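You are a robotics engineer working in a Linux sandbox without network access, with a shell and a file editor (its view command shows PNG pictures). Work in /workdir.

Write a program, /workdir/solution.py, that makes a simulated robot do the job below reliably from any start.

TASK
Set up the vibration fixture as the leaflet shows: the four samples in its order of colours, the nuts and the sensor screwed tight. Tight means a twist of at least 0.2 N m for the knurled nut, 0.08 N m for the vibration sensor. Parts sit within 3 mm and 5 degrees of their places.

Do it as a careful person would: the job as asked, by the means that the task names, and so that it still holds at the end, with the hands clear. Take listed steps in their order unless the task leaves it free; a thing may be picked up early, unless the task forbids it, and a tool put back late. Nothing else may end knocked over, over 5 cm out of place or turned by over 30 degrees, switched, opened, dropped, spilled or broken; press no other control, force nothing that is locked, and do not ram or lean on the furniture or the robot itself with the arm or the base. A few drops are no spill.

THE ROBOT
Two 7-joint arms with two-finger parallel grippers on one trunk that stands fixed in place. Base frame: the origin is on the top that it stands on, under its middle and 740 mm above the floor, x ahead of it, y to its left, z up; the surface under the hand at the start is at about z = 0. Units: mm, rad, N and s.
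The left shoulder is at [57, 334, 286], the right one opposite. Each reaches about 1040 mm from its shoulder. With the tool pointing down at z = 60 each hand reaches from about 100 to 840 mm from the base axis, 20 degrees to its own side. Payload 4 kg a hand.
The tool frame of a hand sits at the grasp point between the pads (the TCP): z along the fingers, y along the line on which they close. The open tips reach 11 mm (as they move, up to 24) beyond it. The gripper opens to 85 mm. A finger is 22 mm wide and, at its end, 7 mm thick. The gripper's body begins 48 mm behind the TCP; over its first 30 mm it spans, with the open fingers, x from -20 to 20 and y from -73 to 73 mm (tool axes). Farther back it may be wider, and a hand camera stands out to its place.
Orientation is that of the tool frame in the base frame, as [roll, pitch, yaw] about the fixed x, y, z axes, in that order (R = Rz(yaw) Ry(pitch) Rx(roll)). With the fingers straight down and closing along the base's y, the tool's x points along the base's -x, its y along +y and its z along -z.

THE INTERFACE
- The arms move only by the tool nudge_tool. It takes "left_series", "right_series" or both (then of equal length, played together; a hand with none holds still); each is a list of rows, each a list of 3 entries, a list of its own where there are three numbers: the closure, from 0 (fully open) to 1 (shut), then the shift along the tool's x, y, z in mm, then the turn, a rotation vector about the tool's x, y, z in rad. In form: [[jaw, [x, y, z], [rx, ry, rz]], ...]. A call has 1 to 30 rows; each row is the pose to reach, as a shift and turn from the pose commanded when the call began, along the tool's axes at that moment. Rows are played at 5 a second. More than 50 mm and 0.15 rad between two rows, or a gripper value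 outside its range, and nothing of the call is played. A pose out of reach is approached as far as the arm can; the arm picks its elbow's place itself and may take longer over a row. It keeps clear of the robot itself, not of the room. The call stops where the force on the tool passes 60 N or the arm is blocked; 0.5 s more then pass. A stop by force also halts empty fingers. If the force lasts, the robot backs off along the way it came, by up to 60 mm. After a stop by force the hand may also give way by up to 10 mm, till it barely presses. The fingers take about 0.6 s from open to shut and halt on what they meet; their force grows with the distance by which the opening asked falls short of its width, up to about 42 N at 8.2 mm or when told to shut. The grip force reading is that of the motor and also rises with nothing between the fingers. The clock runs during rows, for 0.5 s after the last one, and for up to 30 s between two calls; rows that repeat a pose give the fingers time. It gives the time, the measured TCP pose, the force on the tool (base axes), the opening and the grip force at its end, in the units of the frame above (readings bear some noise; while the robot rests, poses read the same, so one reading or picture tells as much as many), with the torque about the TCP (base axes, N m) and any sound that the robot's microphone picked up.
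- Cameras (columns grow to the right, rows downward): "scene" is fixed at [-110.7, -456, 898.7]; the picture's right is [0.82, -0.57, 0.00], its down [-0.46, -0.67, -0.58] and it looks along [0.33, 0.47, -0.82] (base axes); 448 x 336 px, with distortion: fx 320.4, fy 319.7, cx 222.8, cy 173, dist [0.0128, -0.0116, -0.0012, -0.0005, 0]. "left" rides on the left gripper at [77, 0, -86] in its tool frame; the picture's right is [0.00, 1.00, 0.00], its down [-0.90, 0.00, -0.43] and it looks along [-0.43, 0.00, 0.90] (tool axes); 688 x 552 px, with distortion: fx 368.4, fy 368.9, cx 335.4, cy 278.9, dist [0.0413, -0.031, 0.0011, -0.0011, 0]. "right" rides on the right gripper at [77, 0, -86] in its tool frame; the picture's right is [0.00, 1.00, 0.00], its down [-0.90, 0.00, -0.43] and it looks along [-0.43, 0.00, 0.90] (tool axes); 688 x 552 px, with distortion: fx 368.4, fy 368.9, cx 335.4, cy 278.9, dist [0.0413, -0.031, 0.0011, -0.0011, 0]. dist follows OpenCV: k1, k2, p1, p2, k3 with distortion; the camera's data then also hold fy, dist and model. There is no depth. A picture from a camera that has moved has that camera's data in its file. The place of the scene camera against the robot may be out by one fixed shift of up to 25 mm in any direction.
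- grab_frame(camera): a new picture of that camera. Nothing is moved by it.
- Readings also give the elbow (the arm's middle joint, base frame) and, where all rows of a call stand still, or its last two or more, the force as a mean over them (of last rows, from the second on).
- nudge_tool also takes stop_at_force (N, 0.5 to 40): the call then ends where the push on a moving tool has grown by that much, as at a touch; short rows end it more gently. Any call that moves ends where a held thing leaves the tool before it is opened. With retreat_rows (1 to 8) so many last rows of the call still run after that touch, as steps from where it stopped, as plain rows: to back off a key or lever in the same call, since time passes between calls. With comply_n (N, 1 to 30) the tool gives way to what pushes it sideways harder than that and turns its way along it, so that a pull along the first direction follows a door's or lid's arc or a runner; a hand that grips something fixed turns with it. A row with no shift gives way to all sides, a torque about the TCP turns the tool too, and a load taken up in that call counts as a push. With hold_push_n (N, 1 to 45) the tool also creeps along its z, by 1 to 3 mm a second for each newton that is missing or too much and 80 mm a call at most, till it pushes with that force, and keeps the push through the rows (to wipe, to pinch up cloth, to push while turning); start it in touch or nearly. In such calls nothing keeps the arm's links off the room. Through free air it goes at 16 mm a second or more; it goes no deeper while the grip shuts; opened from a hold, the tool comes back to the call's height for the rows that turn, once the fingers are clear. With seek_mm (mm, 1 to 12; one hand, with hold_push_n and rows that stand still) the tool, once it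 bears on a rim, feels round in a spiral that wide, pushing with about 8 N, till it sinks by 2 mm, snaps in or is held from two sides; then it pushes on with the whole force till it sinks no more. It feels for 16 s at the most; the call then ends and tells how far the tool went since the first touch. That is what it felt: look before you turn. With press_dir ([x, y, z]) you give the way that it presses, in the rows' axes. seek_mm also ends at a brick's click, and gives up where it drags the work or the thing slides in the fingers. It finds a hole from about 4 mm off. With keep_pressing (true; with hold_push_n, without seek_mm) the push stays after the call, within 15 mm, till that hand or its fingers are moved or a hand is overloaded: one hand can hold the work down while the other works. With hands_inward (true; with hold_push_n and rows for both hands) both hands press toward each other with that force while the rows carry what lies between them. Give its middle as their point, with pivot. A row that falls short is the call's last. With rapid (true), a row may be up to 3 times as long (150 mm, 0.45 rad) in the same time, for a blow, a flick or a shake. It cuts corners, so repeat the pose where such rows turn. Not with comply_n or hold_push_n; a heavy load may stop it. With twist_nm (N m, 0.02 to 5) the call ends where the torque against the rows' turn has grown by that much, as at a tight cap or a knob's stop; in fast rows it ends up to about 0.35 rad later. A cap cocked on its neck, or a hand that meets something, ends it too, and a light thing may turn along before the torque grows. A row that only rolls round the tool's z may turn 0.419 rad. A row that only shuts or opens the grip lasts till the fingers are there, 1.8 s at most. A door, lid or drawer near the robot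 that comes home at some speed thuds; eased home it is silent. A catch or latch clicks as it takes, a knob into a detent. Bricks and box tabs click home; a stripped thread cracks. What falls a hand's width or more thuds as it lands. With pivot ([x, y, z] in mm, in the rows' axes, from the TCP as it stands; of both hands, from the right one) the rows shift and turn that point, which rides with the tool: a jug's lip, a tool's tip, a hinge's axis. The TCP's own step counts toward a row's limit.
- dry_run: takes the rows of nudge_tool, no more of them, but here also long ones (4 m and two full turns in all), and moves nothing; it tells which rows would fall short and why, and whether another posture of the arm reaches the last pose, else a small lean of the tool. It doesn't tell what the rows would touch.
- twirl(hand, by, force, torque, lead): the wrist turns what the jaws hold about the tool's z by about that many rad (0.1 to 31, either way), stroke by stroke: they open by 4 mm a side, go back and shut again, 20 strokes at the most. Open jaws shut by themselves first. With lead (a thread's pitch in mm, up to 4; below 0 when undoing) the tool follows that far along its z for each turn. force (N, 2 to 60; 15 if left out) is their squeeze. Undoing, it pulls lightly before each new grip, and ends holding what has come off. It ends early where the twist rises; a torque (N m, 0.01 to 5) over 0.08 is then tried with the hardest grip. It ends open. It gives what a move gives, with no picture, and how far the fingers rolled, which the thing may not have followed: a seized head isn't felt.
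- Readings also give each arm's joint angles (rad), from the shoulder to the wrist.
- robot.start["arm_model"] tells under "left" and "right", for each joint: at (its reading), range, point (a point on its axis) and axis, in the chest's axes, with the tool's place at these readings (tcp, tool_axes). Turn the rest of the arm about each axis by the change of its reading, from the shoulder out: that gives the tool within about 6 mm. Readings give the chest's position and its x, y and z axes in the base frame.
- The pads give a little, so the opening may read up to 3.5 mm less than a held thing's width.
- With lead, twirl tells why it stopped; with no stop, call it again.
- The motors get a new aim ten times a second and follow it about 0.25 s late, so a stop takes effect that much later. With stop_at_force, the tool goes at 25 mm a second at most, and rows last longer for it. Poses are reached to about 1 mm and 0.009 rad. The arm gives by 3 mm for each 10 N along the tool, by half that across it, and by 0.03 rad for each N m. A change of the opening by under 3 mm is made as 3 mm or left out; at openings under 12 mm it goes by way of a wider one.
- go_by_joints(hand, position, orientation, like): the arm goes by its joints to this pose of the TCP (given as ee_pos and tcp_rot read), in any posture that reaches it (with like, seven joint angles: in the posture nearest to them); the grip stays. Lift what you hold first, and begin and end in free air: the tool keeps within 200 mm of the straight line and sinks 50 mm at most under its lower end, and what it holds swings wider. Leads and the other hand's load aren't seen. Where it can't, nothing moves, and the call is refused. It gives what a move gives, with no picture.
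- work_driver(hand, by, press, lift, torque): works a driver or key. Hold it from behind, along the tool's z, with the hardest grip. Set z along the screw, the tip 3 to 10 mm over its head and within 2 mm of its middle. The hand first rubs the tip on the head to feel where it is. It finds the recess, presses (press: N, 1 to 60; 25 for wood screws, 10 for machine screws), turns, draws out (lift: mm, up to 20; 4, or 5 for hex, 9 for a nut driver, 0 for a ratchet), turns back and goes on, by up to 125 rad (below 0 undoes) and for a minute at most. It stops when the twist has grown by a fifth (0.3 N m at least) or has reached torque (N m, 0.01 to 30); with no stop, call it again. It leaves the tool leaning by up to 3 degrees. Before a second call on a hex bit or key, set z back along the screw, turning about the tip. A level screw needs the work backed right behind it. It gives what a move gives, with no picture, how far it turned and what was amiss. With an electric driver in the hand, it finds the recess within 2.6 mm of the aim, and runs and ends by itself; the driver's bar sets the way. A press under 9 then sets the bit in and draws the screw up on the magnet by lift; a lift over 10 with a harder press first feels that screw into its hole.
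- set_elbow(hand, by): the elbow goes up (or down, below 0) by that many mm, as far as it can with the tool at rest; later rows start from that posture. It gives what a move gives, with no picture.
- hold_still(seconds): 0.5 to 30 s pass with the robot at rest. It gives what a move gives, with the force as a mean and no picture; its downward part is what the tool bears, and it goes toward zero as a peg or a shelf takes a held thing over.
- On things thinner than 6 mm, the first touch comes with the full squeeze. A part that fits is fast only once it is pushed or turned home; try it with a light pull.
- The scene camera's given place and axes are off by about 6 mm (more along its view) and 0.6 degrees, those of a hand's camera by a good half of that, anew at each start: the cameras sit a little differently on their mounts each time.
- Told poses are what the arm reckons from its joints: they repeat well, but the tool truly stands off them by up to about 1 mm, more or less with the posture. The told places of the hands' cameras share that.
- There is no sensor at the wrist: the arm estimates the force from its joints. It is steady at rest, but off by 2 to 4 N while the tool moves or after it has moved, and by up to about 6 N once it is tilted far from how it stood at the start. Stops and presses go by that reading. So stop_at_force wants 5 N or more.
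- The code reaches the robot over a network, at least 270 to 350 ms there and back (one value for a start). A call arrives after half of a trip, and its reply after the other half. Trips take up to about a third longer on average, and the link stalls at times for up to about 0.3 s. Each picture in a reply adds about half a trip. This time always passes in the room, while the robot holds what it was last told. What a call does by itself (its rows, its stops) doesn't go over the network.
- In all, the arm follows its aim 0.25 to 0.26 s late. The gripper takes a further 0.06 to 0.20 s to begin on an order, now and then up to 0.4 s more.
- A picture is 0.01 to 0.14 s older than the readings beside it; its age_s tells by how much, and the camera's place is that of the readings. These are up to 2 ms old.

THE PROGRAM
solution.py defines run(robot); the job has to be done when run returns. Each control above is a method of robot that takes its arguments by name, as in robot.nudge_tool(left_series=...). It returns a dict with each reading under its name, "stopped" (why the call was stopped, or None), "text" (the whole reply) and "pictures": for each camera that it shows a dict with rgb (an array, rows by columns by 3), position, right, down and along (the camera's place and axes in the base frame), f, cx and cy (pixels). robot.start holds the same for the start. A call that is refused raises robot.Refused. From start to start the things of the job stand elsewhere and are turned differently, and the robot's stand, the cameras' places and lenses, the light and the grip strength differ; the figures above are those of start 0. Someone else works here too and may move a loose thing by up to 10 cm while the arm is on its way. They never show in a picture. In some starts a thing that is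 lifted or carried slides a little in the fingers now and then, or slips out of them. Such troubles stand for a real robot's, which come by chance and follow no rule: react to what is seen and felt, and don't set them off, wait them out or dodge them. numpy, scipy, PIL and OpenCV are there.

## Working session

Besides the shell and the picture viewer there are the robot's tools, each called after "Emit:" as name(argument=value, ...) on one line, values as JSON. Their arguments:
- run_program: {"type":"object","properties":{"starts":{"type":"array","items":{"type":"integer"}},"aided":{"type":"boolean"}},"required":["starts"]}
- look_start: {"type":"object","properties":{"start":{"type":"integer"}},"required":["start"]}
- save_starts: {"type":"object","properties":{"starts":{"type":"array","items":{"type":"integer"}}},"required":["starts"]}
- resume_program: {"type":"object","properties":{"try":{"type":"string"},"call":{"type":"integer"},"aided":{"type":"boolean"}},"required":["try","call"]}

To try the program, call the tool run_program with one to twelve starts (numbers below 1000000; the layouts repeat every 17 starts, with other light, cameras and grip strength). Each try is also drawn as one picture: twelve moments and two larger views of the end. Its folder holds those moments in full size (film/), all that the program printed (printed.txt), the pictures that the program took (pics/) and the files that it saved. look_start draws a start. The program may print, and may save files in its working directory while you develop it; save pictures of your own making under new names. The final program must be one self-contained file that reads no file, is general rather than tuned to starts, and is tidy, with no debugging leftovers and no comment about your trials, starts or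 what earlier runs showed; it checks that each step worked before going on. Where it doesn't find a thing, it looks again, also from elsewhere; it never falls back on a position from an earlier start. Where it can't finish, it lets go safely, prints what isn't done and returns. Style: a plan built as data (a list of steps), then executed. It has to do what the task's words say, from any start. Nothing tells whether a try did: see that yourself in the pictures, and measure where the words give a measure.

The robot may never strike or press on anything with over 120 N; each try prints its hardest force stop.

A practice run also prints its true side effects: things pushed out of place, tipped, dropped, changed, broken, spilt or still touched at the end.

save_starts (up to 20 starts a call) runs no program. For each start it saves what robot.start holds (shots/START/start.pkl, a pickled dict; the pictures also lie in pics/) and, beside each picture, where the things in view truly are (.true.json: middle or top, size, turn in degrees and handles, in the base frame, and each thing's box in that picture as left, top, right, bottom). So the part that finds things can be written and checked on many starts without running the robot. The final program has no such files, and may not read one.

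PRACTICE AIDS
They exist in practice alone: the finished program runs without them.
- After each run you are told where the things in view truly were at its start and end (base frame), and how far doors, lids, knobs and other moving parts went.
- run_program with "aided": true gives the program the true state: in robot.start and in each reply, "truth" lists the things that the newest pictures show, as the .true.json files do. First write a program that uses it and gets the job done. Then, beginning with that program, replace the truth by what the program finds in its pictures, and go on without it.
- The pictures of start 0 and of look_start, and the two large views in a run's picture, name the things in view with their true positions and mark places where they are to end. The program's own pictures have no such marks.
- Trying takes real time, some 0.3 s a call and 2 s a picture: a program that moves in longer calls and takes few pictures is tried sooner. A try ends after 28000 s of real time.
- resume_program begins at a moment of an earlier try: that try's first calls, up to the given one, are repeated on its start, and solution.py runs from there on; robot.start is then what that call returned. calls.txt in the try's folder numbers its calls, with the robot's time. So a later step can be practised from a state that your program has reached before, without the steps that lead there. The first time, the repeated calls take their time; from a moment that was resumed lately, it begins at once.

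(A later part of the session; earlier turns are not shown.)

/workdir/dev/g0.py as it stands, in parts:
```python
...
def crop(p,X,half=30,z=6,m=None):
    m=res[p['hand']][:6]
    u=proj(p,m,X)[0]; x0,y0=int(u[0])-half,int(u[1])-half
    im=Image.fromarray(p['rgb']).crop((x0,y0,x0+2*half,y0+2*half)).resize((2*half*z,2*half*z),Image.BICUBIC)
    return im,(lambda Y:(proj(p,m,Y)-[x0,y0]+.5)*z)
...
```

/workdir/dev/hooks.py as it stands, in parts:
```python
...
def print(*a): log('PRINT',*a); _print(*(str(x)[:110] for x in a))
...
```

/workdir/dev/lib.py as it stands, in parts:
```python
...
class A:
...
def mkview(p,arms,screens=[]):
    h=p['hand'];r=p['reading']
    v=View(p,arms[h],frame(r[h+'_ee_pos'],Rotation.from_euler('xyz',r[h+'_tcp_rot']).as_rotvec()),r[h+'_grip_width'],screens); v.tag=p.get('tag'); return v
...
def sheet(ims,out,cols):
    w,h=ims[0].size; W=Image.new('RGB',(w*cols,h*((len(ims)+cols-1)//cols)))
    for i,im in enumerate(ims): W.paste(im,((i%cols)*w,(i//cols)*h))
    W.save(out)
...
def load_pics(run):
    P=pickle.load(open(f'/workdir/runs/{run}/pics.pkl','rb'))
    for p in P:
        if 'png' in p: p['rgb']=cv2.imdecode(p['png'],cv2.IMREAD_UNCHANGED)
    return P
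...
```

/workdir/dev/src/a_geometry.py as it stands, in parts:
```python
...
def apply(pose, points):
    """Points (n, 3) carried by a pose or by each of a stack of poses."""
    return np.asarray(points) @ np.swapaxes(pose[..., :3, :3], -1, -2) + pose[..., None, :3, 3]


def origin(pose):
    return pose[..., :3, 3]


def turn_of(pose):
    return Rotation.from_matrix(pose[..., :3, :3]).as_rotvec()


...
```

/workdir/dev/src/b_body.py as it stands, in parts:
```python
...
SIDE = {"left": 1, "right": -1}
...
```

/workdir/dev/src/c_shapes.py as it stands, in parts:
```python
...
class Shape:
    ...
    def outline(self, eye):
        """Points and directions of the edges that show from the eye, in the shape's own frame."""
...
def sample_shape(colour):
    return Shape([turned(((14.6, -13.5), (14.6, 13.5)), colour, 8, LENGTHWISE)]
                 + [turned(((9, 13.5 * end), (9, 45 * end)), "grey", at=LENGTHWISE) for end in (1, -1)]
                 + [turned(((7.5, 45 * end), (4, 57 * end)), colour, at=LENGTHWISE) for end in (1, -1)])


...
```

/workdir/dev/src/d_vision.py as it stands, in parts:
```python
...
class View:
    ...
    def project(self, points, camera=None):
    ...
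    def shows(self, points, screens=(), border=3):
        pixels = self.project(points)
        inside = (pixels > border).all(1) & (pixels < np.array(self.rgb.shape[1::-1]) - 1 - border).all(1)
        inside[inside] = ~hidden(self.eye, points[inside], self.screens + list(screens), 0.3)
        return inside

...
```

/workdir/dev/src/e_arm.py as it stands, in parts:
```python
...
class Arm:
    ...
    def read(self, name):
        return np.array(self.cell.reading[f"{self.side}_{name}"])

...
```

```bash
cd /workdir && L=runs/013_start0/log.txt; grep "twirl" $L | cut -c1-420
```

```text
[ 1186] 611 twirl  {'hand': 'left', 'by': 3.0, 'force': 20, 'torque': 0.35, 'lead': 1.35} t=1236 [331.7 146.1  89.6] F [-0.1  1.3  0.4] M [-0.16 -0.1   0.04] w 38.5 fingers rolled: 3.002 strokes: 2
[ 1228] 616 twirl  {'hand': 'left', 'by': 3.0, 'force': 20, 'torque': 0.35, 'lead': 1.35} t=1260 [332.4 145.9  89.1] F [-0.9  0.7  0.9] M [-0.21 -0.25 -0.04] w 38.5 fingers rolled: 2.391 strokes: 3 stopped: the twist at the wrist rose to the torque asked for
[ 1256] 620 twirl  {'hand': 'left', 'by': 3.0, 'force': 20, 'torque': 0.35, 'lead': 1.35} t=1277 [331.9 145.5  88.7] F [-1.4  0.8  1.1] M [-0.12 -0.22 -0.06] w 38.5 fingers rolled: 0.017 strokes: 2 stopped: the twist at the wrist rose to the torque asked for
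[ 1299] 639 twirl  {'hand': 'left', 'by': 3.0, 'force': 20, 'torque': 0.35, 'lead': 1.35} t=1312 [331.5 -46.7  88.8] F [0.3 1.6 1.7] M [-0.29  0.08 -0.07] w 38.2 fingers rolled: 3.002 strokes: 2
[ 1338] 644 twirl  {'hand': 'left', 'by': 3.0, 'force': 20, 'torque': 0.35, 'lead': 1.35} t=1334 [332.2 -45.8  89.1] F [-1.   0.3  0.2] M [-0.06 -0.17  0.15] w 38.5 fingers rolled: 0.646 strokes: 2 stopped: the twist at the wrist rose to the torque asked for
[ 1363] 648 twirl  {'hand': 'left', 'by': 3.0, 'force': 20, 'torque': 0.35, 'lead': 1.35} t=1349 [331.9 -46.5  89.4] F [-0.6 -0.3  1.2] M [-0.01 -0.14 -0.05] w 38.5 fingers rolled: 0.035 strokes: 2 stopped: the twist at the wrist rose to the torque asked for
[ 1394] 666 twirl  {'hand': 'left', 'by': 3.0, 'force': 20, 'torque': 0.35, 'lead': 1.35} t=1382 [267.7 145.7  89. ] F [-0.2  0.5  0.7] M [-0.12  0.    0.12] w 38.5 fingers rolled: 3.002 strokes: 2
[ 1434] 671 twirl  {'hand': 'left', 'by': 3.0, 'force': 20, 'torque': 0.35, 'lead': 1.35} t=1407 [268.  146.3  89.2] F [-0.7  1.3  0.7] M [-0.19 -0.27 -0.07] w 39.2 fingers rolled: 2.531 strokes: 3 stopped: the twist at the wrist rose to the torque asked for
[ 1465] 675 twirl  {'hand': 'left', 'by': 3.0, 'force': 20, 'torque': 0.35, 'lead': 1.35} t=1424 [268.1 146.1  88.6] F [-0.8  0.1 -0.8] M [-0.05 -0.24  0.05] w 39.2 fingers rolled: 0.035 strokes: 2 stopped: the twist at the wrist rose to the torque asked for
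[ 1509] 692 twirl  {'hand': 'left', 'by': 3.0, 'force': 20, 'torque': 0.35, 'lead': 1.35} t=1456 [267.6 -46.6  89.9] F [-0.4 -0.2  0.3] M [ 0.15 -0.2  -0.13] w 38.9 fingers rolled: 3.002 strokes: 2
[ 1555] 697 twirl  {'hand': 'left', 'by': 3.0, 'force': 20, 'torque': 0.35, 'lead': 1.35} t=1480 [268.1 -45.9  88.4] F [-0.5  0.7  0.4] M [ 0.1  -0.08 -0.1 ] w 38.5 fingers rolled: 1.606 strokes: 3 stopped: the twist at the wrist rose to the torque asked for
[ 1595] 702 twirl  {'hand': 'left', 'by': 3.0, 'force': 20, 'torque': 0.35, 'lead': 1.35} t=1504 [268.3 -45.5  89.5] F [-1.9 -0.2  1.5] M [-0.03 -0.29 -0.06] w 38.5 fingers rolled: 0.017 strokes: 3 stopped: the twist at the wrist rose to the torque asked for
[ 1831] 824 twirl  {'hand': 'left', 'by': 3.0, 'force': 20, 'torque': 0.15, 'lead': 1.0} t=1754 [213.6  95.3  72.4] F [-0.8 -0.1  0.9] M [ 0.17 -0.18 -0.1 ] w 26.3 fingers rolled: 3.002 strokes: 2
[ 1847] 829 twirl  {'hand': 'left', 'by': 3.0, 'force': 20, 'torque': 0.15, 'lead': 1.0} t=1770 [213.7  94.9  71.8] F [-0.7 -0.4  1. ] M [ 0.12 -0.23 -0.07] w 26.3 fingers rolled: 3.002 strokes: 2
[ 1862] 834 twirl  {'hand': 'left', 'by': 3.0, 'force': 20, 'torque': 0.15, 'lead': 1.0} t=1785 [213.6  94.5  72. ] F [-1.4 -0.4  0.4] M [ 0.19 -0.35 -0.07] w 25.9 fingers rolled: 3.002 strokes: 2
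[ 1882] 839 twirl  {'hand': 'left', 'by': 3.0, 'force': 20, 'torque': 0.15, 'lead': 1.0} t=1807 [214.7  95.6  71.5] F [-1.3  0.2  0.7] M [ 0.07 -0.27 -0.05] w 26.3 fingers rolled: 1.606 strokes: 3 stopped: the twist at the wrist rose to the torque asked for
[ 1896] 843 twirl  {'hand': 'left', 'by': 3.0, 'force': 20, 'torque': 0.15, 'lead': 1.0} t=1822 [214.9  96.5  71.4] F [-1.3  0.3  0.9] M [ 0.   -0.44 -0.05] w 26.3 fingers rolled: 0.035 strokes: 2 stopped: the twist at the wrist rose to the torque asked for
```

View /workdir/runs/013_start0/film.png

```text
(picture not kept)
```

```bash
cd /workdir && for s in 7 12; do echo "-- $s"; tac runs/013_start$s/log.txt | sed -n '1,/=== STEP/p' | tac | sed '/Traceback/,$d' | cut -c1-150 | grep -v "nudge" | tail -62; done
```

```text
-- 7
[  326] === STEP 1 saddle call 147
[  326]   move cost 1.8 stop False 0s
[  326] > take right saddle [322. 291.  10.] grip 0
[  330] 150 set_e  {'hand': 'right', 'by': 30.248073635601145} t=348 [305.7 291.4  92.7] F [-0.3 -1.  -1.5] M [ 0.24  0.   -0.08] w 85.3 
[  331] 151 PIC 37 right
[  331]     fit SADDLE [ 0.98 -2.35  0.  ] [0.   0.   0.26] 0.98
[  331]     fit SADDLE [1.01 0.51 0.  ] [0.   0.   0.26] 0.98
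[  335] 154 PIC 38 right
[  335]     fit SADDLE [ 0.62 -0.36 -0.13] [0. 0. 0.] 0.88
[  341] 157 PIC 39 right
[  341]     fit SADDLE [-0.02 -0.68 -1.65] [-0.   -1.34 -0.21] 0.59
[  341]     fit SADDLE [-0.02 -0.68  2.3 ] [-0.   -1.37 -0.21] 0.58
[  341]     fit SADDLE [-0.02 -0.68  2.28] [ 0.    4.33 -0.21] 0.61
[  341]     fit SADDLE [-0.02 -0.68  2.32] [-0.   -7.06 -0.21] 0.59
[  341]     fit SADDLE [-0.03 -0.66  6.24] [-0.   -0.38 -0.21] 0.49
[  341]     fit SADDLE [-0.01 -0.68  7.25] [-0.    4.32 -0.22] 0.60
[  341]     fit SADDLE [-0.04 -0.66  6.02] [-0.01 -5.85 -0.21] 0.50
[  341]     fit SADDLE [-0.68 -0.78 -0.1 ] [-0.03 -1.43 -0.31] 0.84
[  341]   HOLD [ 0.42 -0.78  1.1 ] [-0.05 -1.43  0.31] true-est vee saddle [-0.62  0.77  0.01] tilt 0
[  348] > line_up 
[  349] 160 PIC 40 right
[  349]     fit SADDLE [-0.03 -0.35 -1.15] [ 0.01  0.38 -0.01] 0.57
[  349]     fit SADDLE [-0.03 -0.35  2.81] [-0.    0.37 -0.01] 0.57
[  349]     fit SADDLE [-0.03 -0.35  2.8 ] [-0.    6.04 -0.01] 0.57
[  349]     fit SADDLE [-0.03 -0.35  2.85] [-0.   -5.32 -0.01] 0.56
[  349]     fit SADDLE [-0.03 -0.34  6.7 ] [0.01 1.34 0.  ] 0.43
[  349]     fit SADDLE [-0.02 -0.35  7.73] [ 0.    6.02 -0.01] 0.57
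[  349]     fit SADDLE [-0.03 -0.33  6.35] [ 0.01 -3.93  0.01] 0.40
[  349]     fit SADDLE [-0.84 -0.39 -0.04] [ 0.02  0.43 -0.06] 0.82
[  349]   HOLD [ 1.22 -1.17  1.36] [-0.08 -1.    0.36] true-est vee saddle [-1.06  0.64 -0.58] tilt 1
[  349]     fit PLATE [-0.4   0.05  0.09] [-0.23 -0.05 -0.01] 0.94
[  352] 162 PIC 41 right
[  352]     fit SADDLE [ 0.04  0.6  -0.58] [-0.02 -0.81  0.01] 0.42
[  352]     fit SADDLE [0.06 0.65 2.13] [-0.02  0.17  0.06] 0.42
[  352]     fit SADDLE [0.03 0.61 3.39] [-0.03  4.89  0.02] 0.42
[  352]     fit SADDLE [0.06 0.64 0.67] [-0.02 -4.42  0.05] 0.40
[  352]     fit SADDLE [0.05 0.64 5.62] [-0.02  1.32  0.06] 0.40
[  352]     fit SADDLE [0.05 0.64 7.06] [-0.03  5.89  0.05] 0.42
[  352]     fit SADDLE [0.13 0.62 3.36] [-0.03 -2.58  0.05] 0.54
[  352]     fit SADDLE [0.24 0.01 0.03] [-0.01  0.28  0.  ] 0.57
[  352]   HOLD [-0.64 -0.54  6.67] [-0.02  2.42  0.33] true-est vee saddle [-0.3   0.51 -5.68] tilt 1
[  352]     fit PLATE [-0.46 -0.09 -0.08] [-0.27 -0.04  0.  ] 0.93
[  352] < TROUBLE line_up the saddle has slid in the fingers
[  352] PRINT saddle: the saddle has slid in the fingers
[  352] > recover 
[  357] > put_down [ 526.23 -202.92   10.  ] [ 0.    0.   31.67]
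[  364] 168 PIC 42 right
[  364]     fit SADDLE [ 0.01 -0.42  3.62] [-0.01 -2.56 -0.02] 0.61
[  364]     fit SADDLE [-0.03 -0.41  6.49] [-0.01 -1.72 -0.  ] 0.51
[  364]     fit SADDLE [ 0.   -0.42  7.55] [-0.01  3.13 -0.01] 0.63
[  364]     fit SADDLE [-0.03 -0.41  6.32] [-0.01 -7.32 -0.  ] 0.53
[  364]     fit SADDLE [-0.04 -0.41 11.22] [-0.01 -1.57 -0.01] 0.53
[  364]     fit SADDLE [-0.01 -0.41 11.97] [-0.    3.55 -0.  ] 0.55
[  364]     fit SADDLE [-0.04 -0.4  11.06] [-0.01 -7.15 -0.  ] 0.49
[  364]     fit SADDLE [-0.26 -0.36  0.05] [-0.02 -0.19  0.03] 0.45
[  364]   HOLD [-0.64 -0.54  6.67] [-0.02  2.42  0.33] true-est vee saddle [ 1.16  0.45 -5.72] tilt 3
[  364] < TROUBLE put_down the saddle can't be made out in the fingers
[  364] < TROUBLE recover the saddle can't be made out in the fingers
-- 12
[  336] === STEP 4 white sample call 186
[  336]   move cost 0.3 stop False 0s
[  336] > take right white sample [415. -66.  13.] grip 1
[  340] 189 PIC 50 right
[  340]     fit sample [-0.37  0.75  0.  ] [ 0.    0.   -0.46] 0.69
[  340]     fit sample [1.13 0.75 0.  ] [ 0.    0.   -0.46] 0.69
[  343] 192 PIC 51 right
[  343]     fit sample [ 0.09  0.28 -0.09] [ 0.    0.   -0.14] 0.67
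[  348] 195 PIC 52 right
[  348]     fit sample [ 0.04  0.04 -0.86] [-0.01  0.43  0.04] 0.45
[  348]     fit sample [0.04 0.04 3.11] [-0.01  0.43  0.04] 0.45
[  348]     fit sample [0.05 0.05 3.09] [-0.01  6.1   0.04] 0.46
[  348]     fit sample [0.04 0.04 3.14] [-0.   -5.27  0.04] 0.46
[  348]     fit sample [0.03 0.06 5.65] [-0.    2.26  0.03] 0.43
[  348]     fit sample [0.01 0.06 5.96] [-0.    2.76  0.01] 0.39
[  348]     fit sample [0.03 0.07 5.42] [-0.01 -3.23  0.02] 0.42
[  348]     fit sample [-0.47 -0.   -0.03] [-0.03  1.02  0.12] 0.42
[  348]   HOLD [ 0.66  0.   -0.2 ] [0. 0. 0.] true-est white mated pair [-0.64 -0.66  1.  ] tilt 0
[  348] < TROUBLE take the white sample can't be made out in the fingers
[  348] PRINT white sample: the white sample can't be made out in the fingers
[  348] > recover 
[  352] > put_down [ 450.14 -120.66   13.49] [ 0.    0.   60.16]
[  354] 201 PIC 53 right
[  354]     fit sample [ 0.04 -0.07 -0.61] [0.01 0.46 0.06] 0.43
[  354]     fit sample [ 0.04 -0.07  3.35] [0.   0.43 0.07] 0.42
[  354]     fit sample [ 0.05 -0.07  3.31] [0.01 6.09 0.06] 0.43
[  354]     fit sample [ 0.01 -0.02  0.89] [ 0.   -3.38  0.02] 0.35
[  354]     fit sample [ 0.03 -0.02  5.77] [0.   2.26 0.02] 0.36
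[  354]     fit sample [ 0.01 -0.02  6.12] [0.01 2.62 0.01] 0.35
[  354]     fit sample [ 0.02 -0.02  5.46] [-0.01 -3.07  0.01] 0.36
[  354]     fit sample [-0.3  -0.11 -0.03] [-0.02  0.87  0.14] 0.41
[  354]   HOLD [ 0.66  0.   -0.2 ] [0. 0. 0.] true-est white mated pair [ 0.16 -0.52  0.7 ] tilt 0
[  354] < TROUBLE put_down the white sample can't be made out in the fingers
[  354] < TROUBLE recover the white sample can't be made out in the fingers
```

```bash
cd /workdir && awk '/=== STEP 8/,/Traceback/' runs/013_start4/log.txt | cut -c1-130 | grep -v "fit " | head -90
```

```text
[  544] === STEP 8 nut call 332
[  544]   move cost 1.0 stop False 1s
[  544] > take left nut [ 123. -105.    8.] grip 0
[  547] 334 nudge l11  t=631 [ 122.5 -104.9   93. ] F [-0.5  1.1 -0.4] M [-0.15  0.07 -0.09] w 85.2 
[  548] 335 PIC 80 left
[  550] 337 nudge l5  t=634 [ 124.4 -105.6   92.7] F [-1.5  0.9 -0.9] M [-0.24 -0.12 -0.12] w 85.2 
[  551] 338 PIC 81 left
[  553] 340 nudge l5  t=637 [ 124.2 -105.5   92.5] F [-0.2  1.1  0.2] M [-0.16  0.12 -0.37] w 85.2 
[  553] 341 PIC 82 left
[  555] 343 nudge l4  t=640 [ 124.6 -105.7   92.7] F [-0.9  1.4 -0.6] M [-0.4  -0.05 -0.09] w 85.2 
[  556] 344 PIC 83 left
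[  558] 346 nudge l5  t=642 [ 124.9 -105.9   92.7] F [-1.8  1.3 -1.1] M [-0.31 -0.05  0.12] w 85.2 
[  558] 347 PIC 84 left
[  559] < TROUBLE take the nut does not stay put
[  559] PRINT nut: the nut does not stay put
[  559] > recover 
[  560] 348 nudge l4 {'stop_at_force': 15} t=645 [ 125.  -105.9  112.9] F [-1.3  0.9 -1.7] M [ 0.03 -0.15 -0.19] w 85.2 
[  561] 349 nudge l4  t=646 [ 124.9 -105.2  157.1] F [-0.7  0.6 -2.1] M [-0.16  0.02 -0.24] w 85.2 
[  562]   move cost 1.0 stop False 1s
[  562] > take left nut [ 125. -106.    8.] grip 0
[  563] 351 nudge l3  t=649 [ 125.7 -106.1   92.1] F [-1.2  1.3 -0.4] M [-0.25  0.06 -0.09] w 85.2 
[  564] 352 PIC 85 left
[  566] 354 nudge l4  t=652 [ 124.8 -106.7   92.3] F [-1.5  0.9 -0.5] M [-0.35 -0.1   0.1 ] w 85.2 
[  567] 355 PIC 86 left
[  569] 357 nudge l3  t=654 [ 124.4 -106.4   92.5] F [-0.3  0.9  0.2] M [-0.17  0.13 -0.14] w 85.2 
[  570] 358 PIC 87 left
[  572] 360 nudge l5  t=657 [ 124.9 -106.6   92.6] F [-1.5  2.5 -0.8] M [-0.37 -0.11 -0.06] w 85.2 
[  572] 361 PIC 88 left
[  574] 363 nudge l4  t=659 [ 124.2 -106.6   92.5] F [-0.4  0.7 -1.4] M [-0.2   0.08 -0.1 ] w 85.2 
[  575] 364 PIC 89 left
[  575] < TROUBLE take the nut does not stay put
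[  575] PRINT nut: the nut does not stay put
[  575] > recover 
[  576] 365 nudge l4 {'stop_at_force': 15} t=662 [ 124.7 -106.9  112.5] F [-0.6  2.1 -1.7] M [-0.35 -0.06 -0.16] w 85.2 
[  577] 366 nudge l4  t=663 [ 124.2 -106.7  158. ] F [-1.1  1.3 -1.7] M [-0.25  0.01 -0.19] w 85.2 
[  578]   move cost 1.1 stop False 1s
[  578] > take left nut [ 255. -293.    8.] grip 0
[  580] 368 nudge l6  t=666 [ 255.6 -292.5   91.9] F [-2.4  0.9  0. ] M [-0.41 -0.13 -0.06] w 85.2 
[  581] 369 PIC 90 left
[  582] 370 nudge l2  t=669 [ 255.1 -292.3   92.4] F [-1.4  1.1 -0.3] M [-0.11  0.    0.11] w 40.8 
[  584] 371 nudge l14 {'stop_at_force': 10.0} t=672 [ 253.2 -291.4   27.7] F [-1.2  0.   0.9] M [ 0.    0.   -0.19] w 40.8 
[  585] 372 PIC 91 left
[  587] 373 nudge l2  t=674 [ 253.3 -291.6   28. ] F [-1.3 -0.2  0.8] M [ 0.01 -0.01 -0.19] w 25.9 
[  589] 374 nudge l6  t=676 [ 253.6 -291.    93. ] F [ 0.   0.8 -1.6] M [-0.19  0.21 -0.27] w 25.9 
[  590] 375 PIC 92 left
[  590]   HOLD [ 0.56 -0.93  0.3 ] [-0.02  0.56  0.  ] true-est knurled nut [0.33 1.76 0.71] tilt 0
[  591] 376 dry left hand would fall short: row 21, 22, 23, 24, 25, 26, 27, 28, 29, 30 (row 21: joint 3, 7 at its en
[  592] 377 dry left hand would fall short: row 22, 23, 24, 25, 26, 27, 28, 29, 30 (row 22: joint 3, 7 at its end (1
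[  592] 378 dry left hand would fall short: row 22, 23, 24, 25, 26, 27, 28, 29, 30 (row 22: joint 3, 7 at its end (1
[  593] 379 dry left hand would fall short: row 21, 22, 23, 24, 25, 26, 27, 28, 29, 30 (row 21: joint 3, 7 at its en
[  594] 380 dry left hand would fall short: row 22, 23, 24, 25, 26, 27, 28, 29, 30 (row 22: joint 3, 7 at its end (1
[  594] 381 dry left hand would fall short: row 22, 23, 24, 25, 26, 27, 28, 29, 30 (row 22: joint 3, 7 at its end (1
[  595] 382 dry left hand would fall short: row 22, 23, 24, 25, 26, 27, 28, 29, 30 (row 22: joint 3, 7 at its end (1
[  596] 383 dry left hand would fall short: row 22, 23, 24, 25, 26, 27, 28, 29, 30 (row 22: joint 3, 7 at its end (1
[  596] 384 dry left hand would fall short: row 9, 10, 11 (row 9: joint 4, 6 at its end (1 is at the shoulder); shor
[  597] 385 dry left hand would fall short: row 24, 25, 26 (row 24: joint 6 at its end (1 is at the shoulder); short
[  598] 386 dry left hand would fall short: row 15, 16, 17 (row 15: joint 3, 6 at its end (1 is at the shoulder); sh
[  599] 387 dry left hand would fall short: row 20 (row 20: joint 3, 7 at its end (1 is at the shoulder); short by 2
[  600] 388 dry left hand would fall short: row 22 (row 22: joint 3, 7 at its end (1 is at the shoulder); short by 1
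[  601] 389 dry left hand would fall short: row 24 (row 24: joint 3, 7 at its end (1 is at the shoulder); short by 2
[  601] 390 dry left hand would fall short: row 22 (row 22: joint 3, 7 at its end (1 is at the shoulder); short by 2
[  602] 391 dry left hand would fall short: row 23 (row 23: joint 3, 7 at its end (1 is at the shoulder); short by 1
[  603] 392 dry left hand would fall short: row 22 (row 22: joint 3, 7 at its end (1 is at the shoulder); short by 2
[  603] 393 dry left hand would fall short: row 30 (row 30: joint 3, 7 at its end (1 is at the shoulder); short by 1
[  605] 394 dry left hand would fall short: row 24 (row 24: joint 3, 7 at its end (1 is at the shoulder); short by 1
[  605] PRINT nut: the left hand finds no way up
[  605] > recover 
[  606] 395 nudge l2  t=687 [ 253.6 -291.1   92.6] F [ 0.   0.8 -1.4] M [-0.19  0.21 -0.27] w 25.9 
[  607] 396 nudge l3 {'stop_at_force': 15} t=688 [ 253.5 -291.   106.5] F [-1.2  1.4 -3.1] M [-0.45  0.   -0.07] w 25.9 
[  609] 397 nudge l2  t=690 [ 254.  -291.2  130.4] F [-1.3  0.3 -1.9] M [-0.3  -0.13 -0.26] w 25.9 
[  609] > put_down [ 451.12 -160.62    7.5 ] [0. 0. 0.]
[  612] 399 nudge l8  t=692 [ 450.9 -159.9   92.6] F [-1.4  0.9 -1.4] M [-0.1  -0.11 -0.11] w 25.9 
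[  613] 400 PIC 93 left
[  613]   HOLD [ 0.2  -0.14  0.31] [-0.01  0.72  0.  ] true-est knurled nut [0.84 2.05 0.3 ] tilt 1
[  615] 401 nudge l4  t=695 [ 450.9 -160.4   47.9] F [-1.4  1.2  0.6] M [-0.14 -0.3  -0.1 ] w 25.9 
[  617] 402 nudge l5 {'stop_at_force': 7.0} t=696 [ 451.  -160.9   27.9] F [-1.6  3.1  5. ] M [-0.36  0.26  0.08] w 25.9 
[  618] 403 nudge l2  t=698 [ 450.9 -160.8   27.8] F [-0.6  1.7  1.5] M [-0.35  0.21  0.1 ] w 40.8 
[  619] 404 nudge l4 {'stop_at_force': 15} t=700 [ 450.5 -160.5   45.3] F [-0.8  1.3 -0.7] M [-0.19 -0.03 -0.03] w 40.8 
[  620] 405 nudge l4  t=702 [ 450.7 -160.1   91. ] F [-0.8  0.6 -2.2] M [-0.21  0.16 -0.07] w 40.8 
[  622] 406 nudge l2  t=704 [ 450.5 -160.2   90.5] F [-0.7  0.6 -2.1] M [-0.2   0.17 -0.07] w 85.2 
[  623] 407 nudge l4 {'stop_at_force': 15} t=705 [ 450.9 -160.8  111.2] F [-0.6  0.7 -1.5] M [-0.3   0.04 -0.27] w 85.2 
[  624] 408 nudge l4  t=707 [ 450.2 -160.2  155.9] F [-2.   1.  -1.3] M [-0.35 -0.31  0.13] w 85.2 
[  624]   move cost 1.2 stop False 1s
[  624] > take left nut [ 124. -107.    8.] grip 0
[  627] 410 nudge l8  t=710 [ 124.5 -106.1   92.3] F [ 0.  -0.8  0.3] M [ 0.1   0.14 -0.16] w 85.2 
[  628] 411 PIC 94 left
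[  629] 412 nudge l2  t=713 [ 124.3 -106.2   92.2] F [ 0.  -0.8  0.3] M [ 0.09  0.05 -0.13] w 40.3 
[  631] 413 nudge l14 {'stop_at_force': 10.0} t=716 [ 123.9 -106.3   27.4] F [-1.7  1.2  2.4] M [-0.26 -0.25  0.01] w 40.3 
[  632] 414 PIC 95 left
[  634] 415 nudge l2  t=718 [ 124.  -106.5   27.6] F [-1.7  1.   2.6] M [-0.26 -0.25  0.01] w 25.7 
```

```bash
cd /workdir && cat > dev/sf2.py <<'E'
exec(open('dev/lib.py').read())
ims=[]
for arg in sys.argv[1:]:
    run,i=arg.split(':'); i=int(i); P=load_pics(run); F=pickle.load(open(f'/workdir/runs/{run}/fits.pkl','rb'))
    p=P[i]; a=A(p['hand']); a.mount=p['mount']; v=mkview(p,{p['hand']:a})
    k,name,p0,p1,su,*_=[f for f in F if f[0]==i and f[1]!='PLATE'][-1]
    sh=globals().get(name) if name!='sample' else sample_shape('red')
    u=v.project(apply(p1,sh.corners)); u=u[(u>0).all(1)&(u<(688,552)).all(1)]; c=(u.min(0)+u.max(0))/2; h=int(np.ptp(u,axis=0).max()/2)+15
    im=Image.fromarray((255*(v.rgb/255.)**0.7).astype(np.uint8)).crop((int(c[0])-h,int(c[1])-h,int(c[0])+h,int(c[1])+h)).resize((620,620),Image.BICUBIC); d=ImageDraw.Draw(im)
    pts=apply(p1,sh.outline(apply(inv(p1),[v.eye])[0])[0]); pts=pts[v.shows(pts)]
    for x,y in (v.project(pts)+.5-c.astype(int)+h)*310/h: d.point((x,y),fill=(255,0,255))
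    d.text((3,3),f'{arg} {su:.2f}',fill='red'); ims.append(im)
sheet(ims,'dev/m1.png',min(3,len(ims)))
E
python3 dev/sf2.py 013_start7:39 013_start7:40 013_start7:41 013_start12:51 013_start12:52 013_start12:53
```

```text
(no output)
```

View /workdir/dev/m1.png

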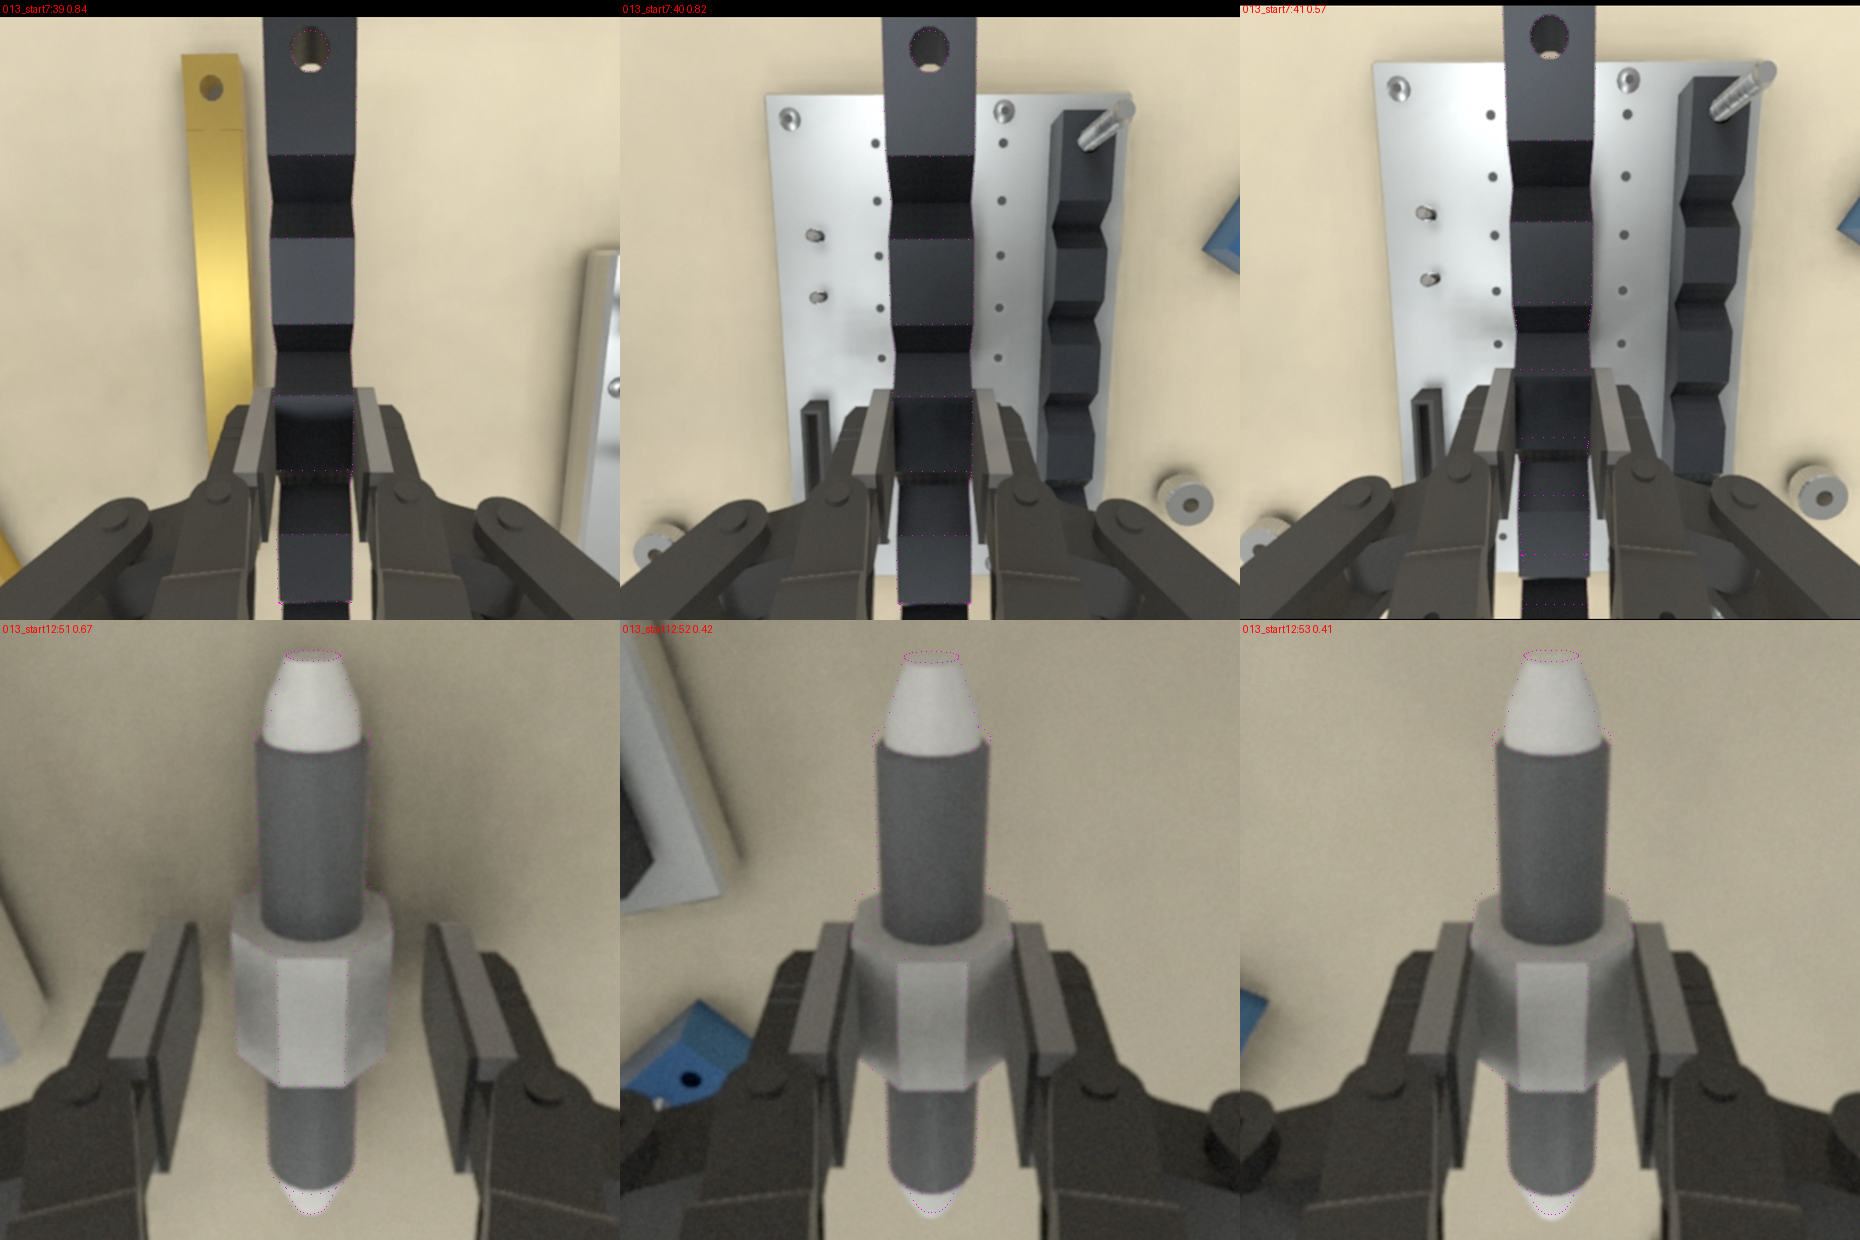

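```bash
cd /workdir && cat > dev/t.py <<'E'
exec(open('dev/lib.py').read())
for run in ('013_start7','013_start0'):
  P=load_pics(run)
  for h in SIDE:
    R=[]
    for p in P:
        if p['hand']==h:
            v=mkview(p,{h:A(h)}); R.append(inv(v.tool)@v.told)
    R=np.array(R); D=R@inv(R[0])
    print(run,h,len(R),origin(R).mean(0),origin(R).std(0),'tcp',origin(D).std(0),np.degrees(turn_of(D)).std(0))
p=P[50]; print({k:p[k] for k in ('position','right','down','along')},p['reading']['left_ee_pos'],p['reading']['left_tcp_rot'])
F=pickle.load(open('runs/013_start0/fits.pkl','rb'))
for f in F:
    if f[1]=='NUT' and f[5][2]==0.1:
        p=P[f[0]]; v=mkview(p,{h:A(h) for h in SIDE}); print(f[0],origin(inv(v.tool)@f[3]),origin(inv(v.told)@f[3]),f[4].round(2))
E
python3 dev/t.py
```

```text
013_start7 left 11 [ 76.88   0.02 -86.52] [0.62 0.42 0.67] tcp [0.65 0.48 0.66] [0.09 0.09 0.1 ]
013_start7 right 32 [ 76.76   0.06 -86.24] [0.57 0.48 0.34] tcp [0.61 0.52 0.35] [0.09 0.07 0.07]
013_start0 left 151 [ 77.22   0.33 -86.23] [0.58 0.58 0.27] tcp [0.53 0.5  0.26] [0.06 0.07 0.09]
013_start0 right 51 [ 76.57   0.12 -86.25] [0.48 0.42 0.34] tcp [0.42 0.39 0.31] [0.05 0.07 0.05]
{'position': array([334.3, 238.8, 182.3]), 'right': array([0.01, 1.  , 0.  ]), 'down': array([ 0.9 , -0.01,  0.43]), 'along': array([ 0.43, -0.  , -0.9 ])} [290.6, 719.3, 411.1] [-3.138, 0.0, -1.142]
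82 [ 0.89  0.05 20.65] [  0.16  22.35 128.78] 0.88
83 [ 1.54 -0.44 20.67] [  0.13  22.33 128.94] 0.87
84 [ 1.06 -0.5  20.68] [  0.09  22.35 129.35] 0.94
85 [ 0.96 -0.57 20.69] [  0.09  22.28 128.98] 0.92
98 [ 0.18 -0.05 20.77] [  0.2   24.05 129.7 ] 0.87
99 [-0.01 -0.5  20.77] [  0.19  24.14 130.25] 0.93
100 [-0.31 -0.08 20.77] [  0.14  24.21 130.2 ] 1.0
113 [ 0.77  0.25 19.66] [  0.2   24.18 128.44] 0.83
114 [-0.42  0.73 19.65] [  0.19  24.22 129.19] 0.91
115 [ 0.17  0.41 19.67] [  0.23  24.28 129.01] 0.94
129 [ 0.1  -0.28 20.37] [  0.25  23.88 129.14] 0.83
130 [-0.41 -0.32 20.38] [  0.14  23.82 129.63] 0.94
131 [-0.25 -0.54 20.38] [  0.1   23.99 129.9 ] 0.93
```

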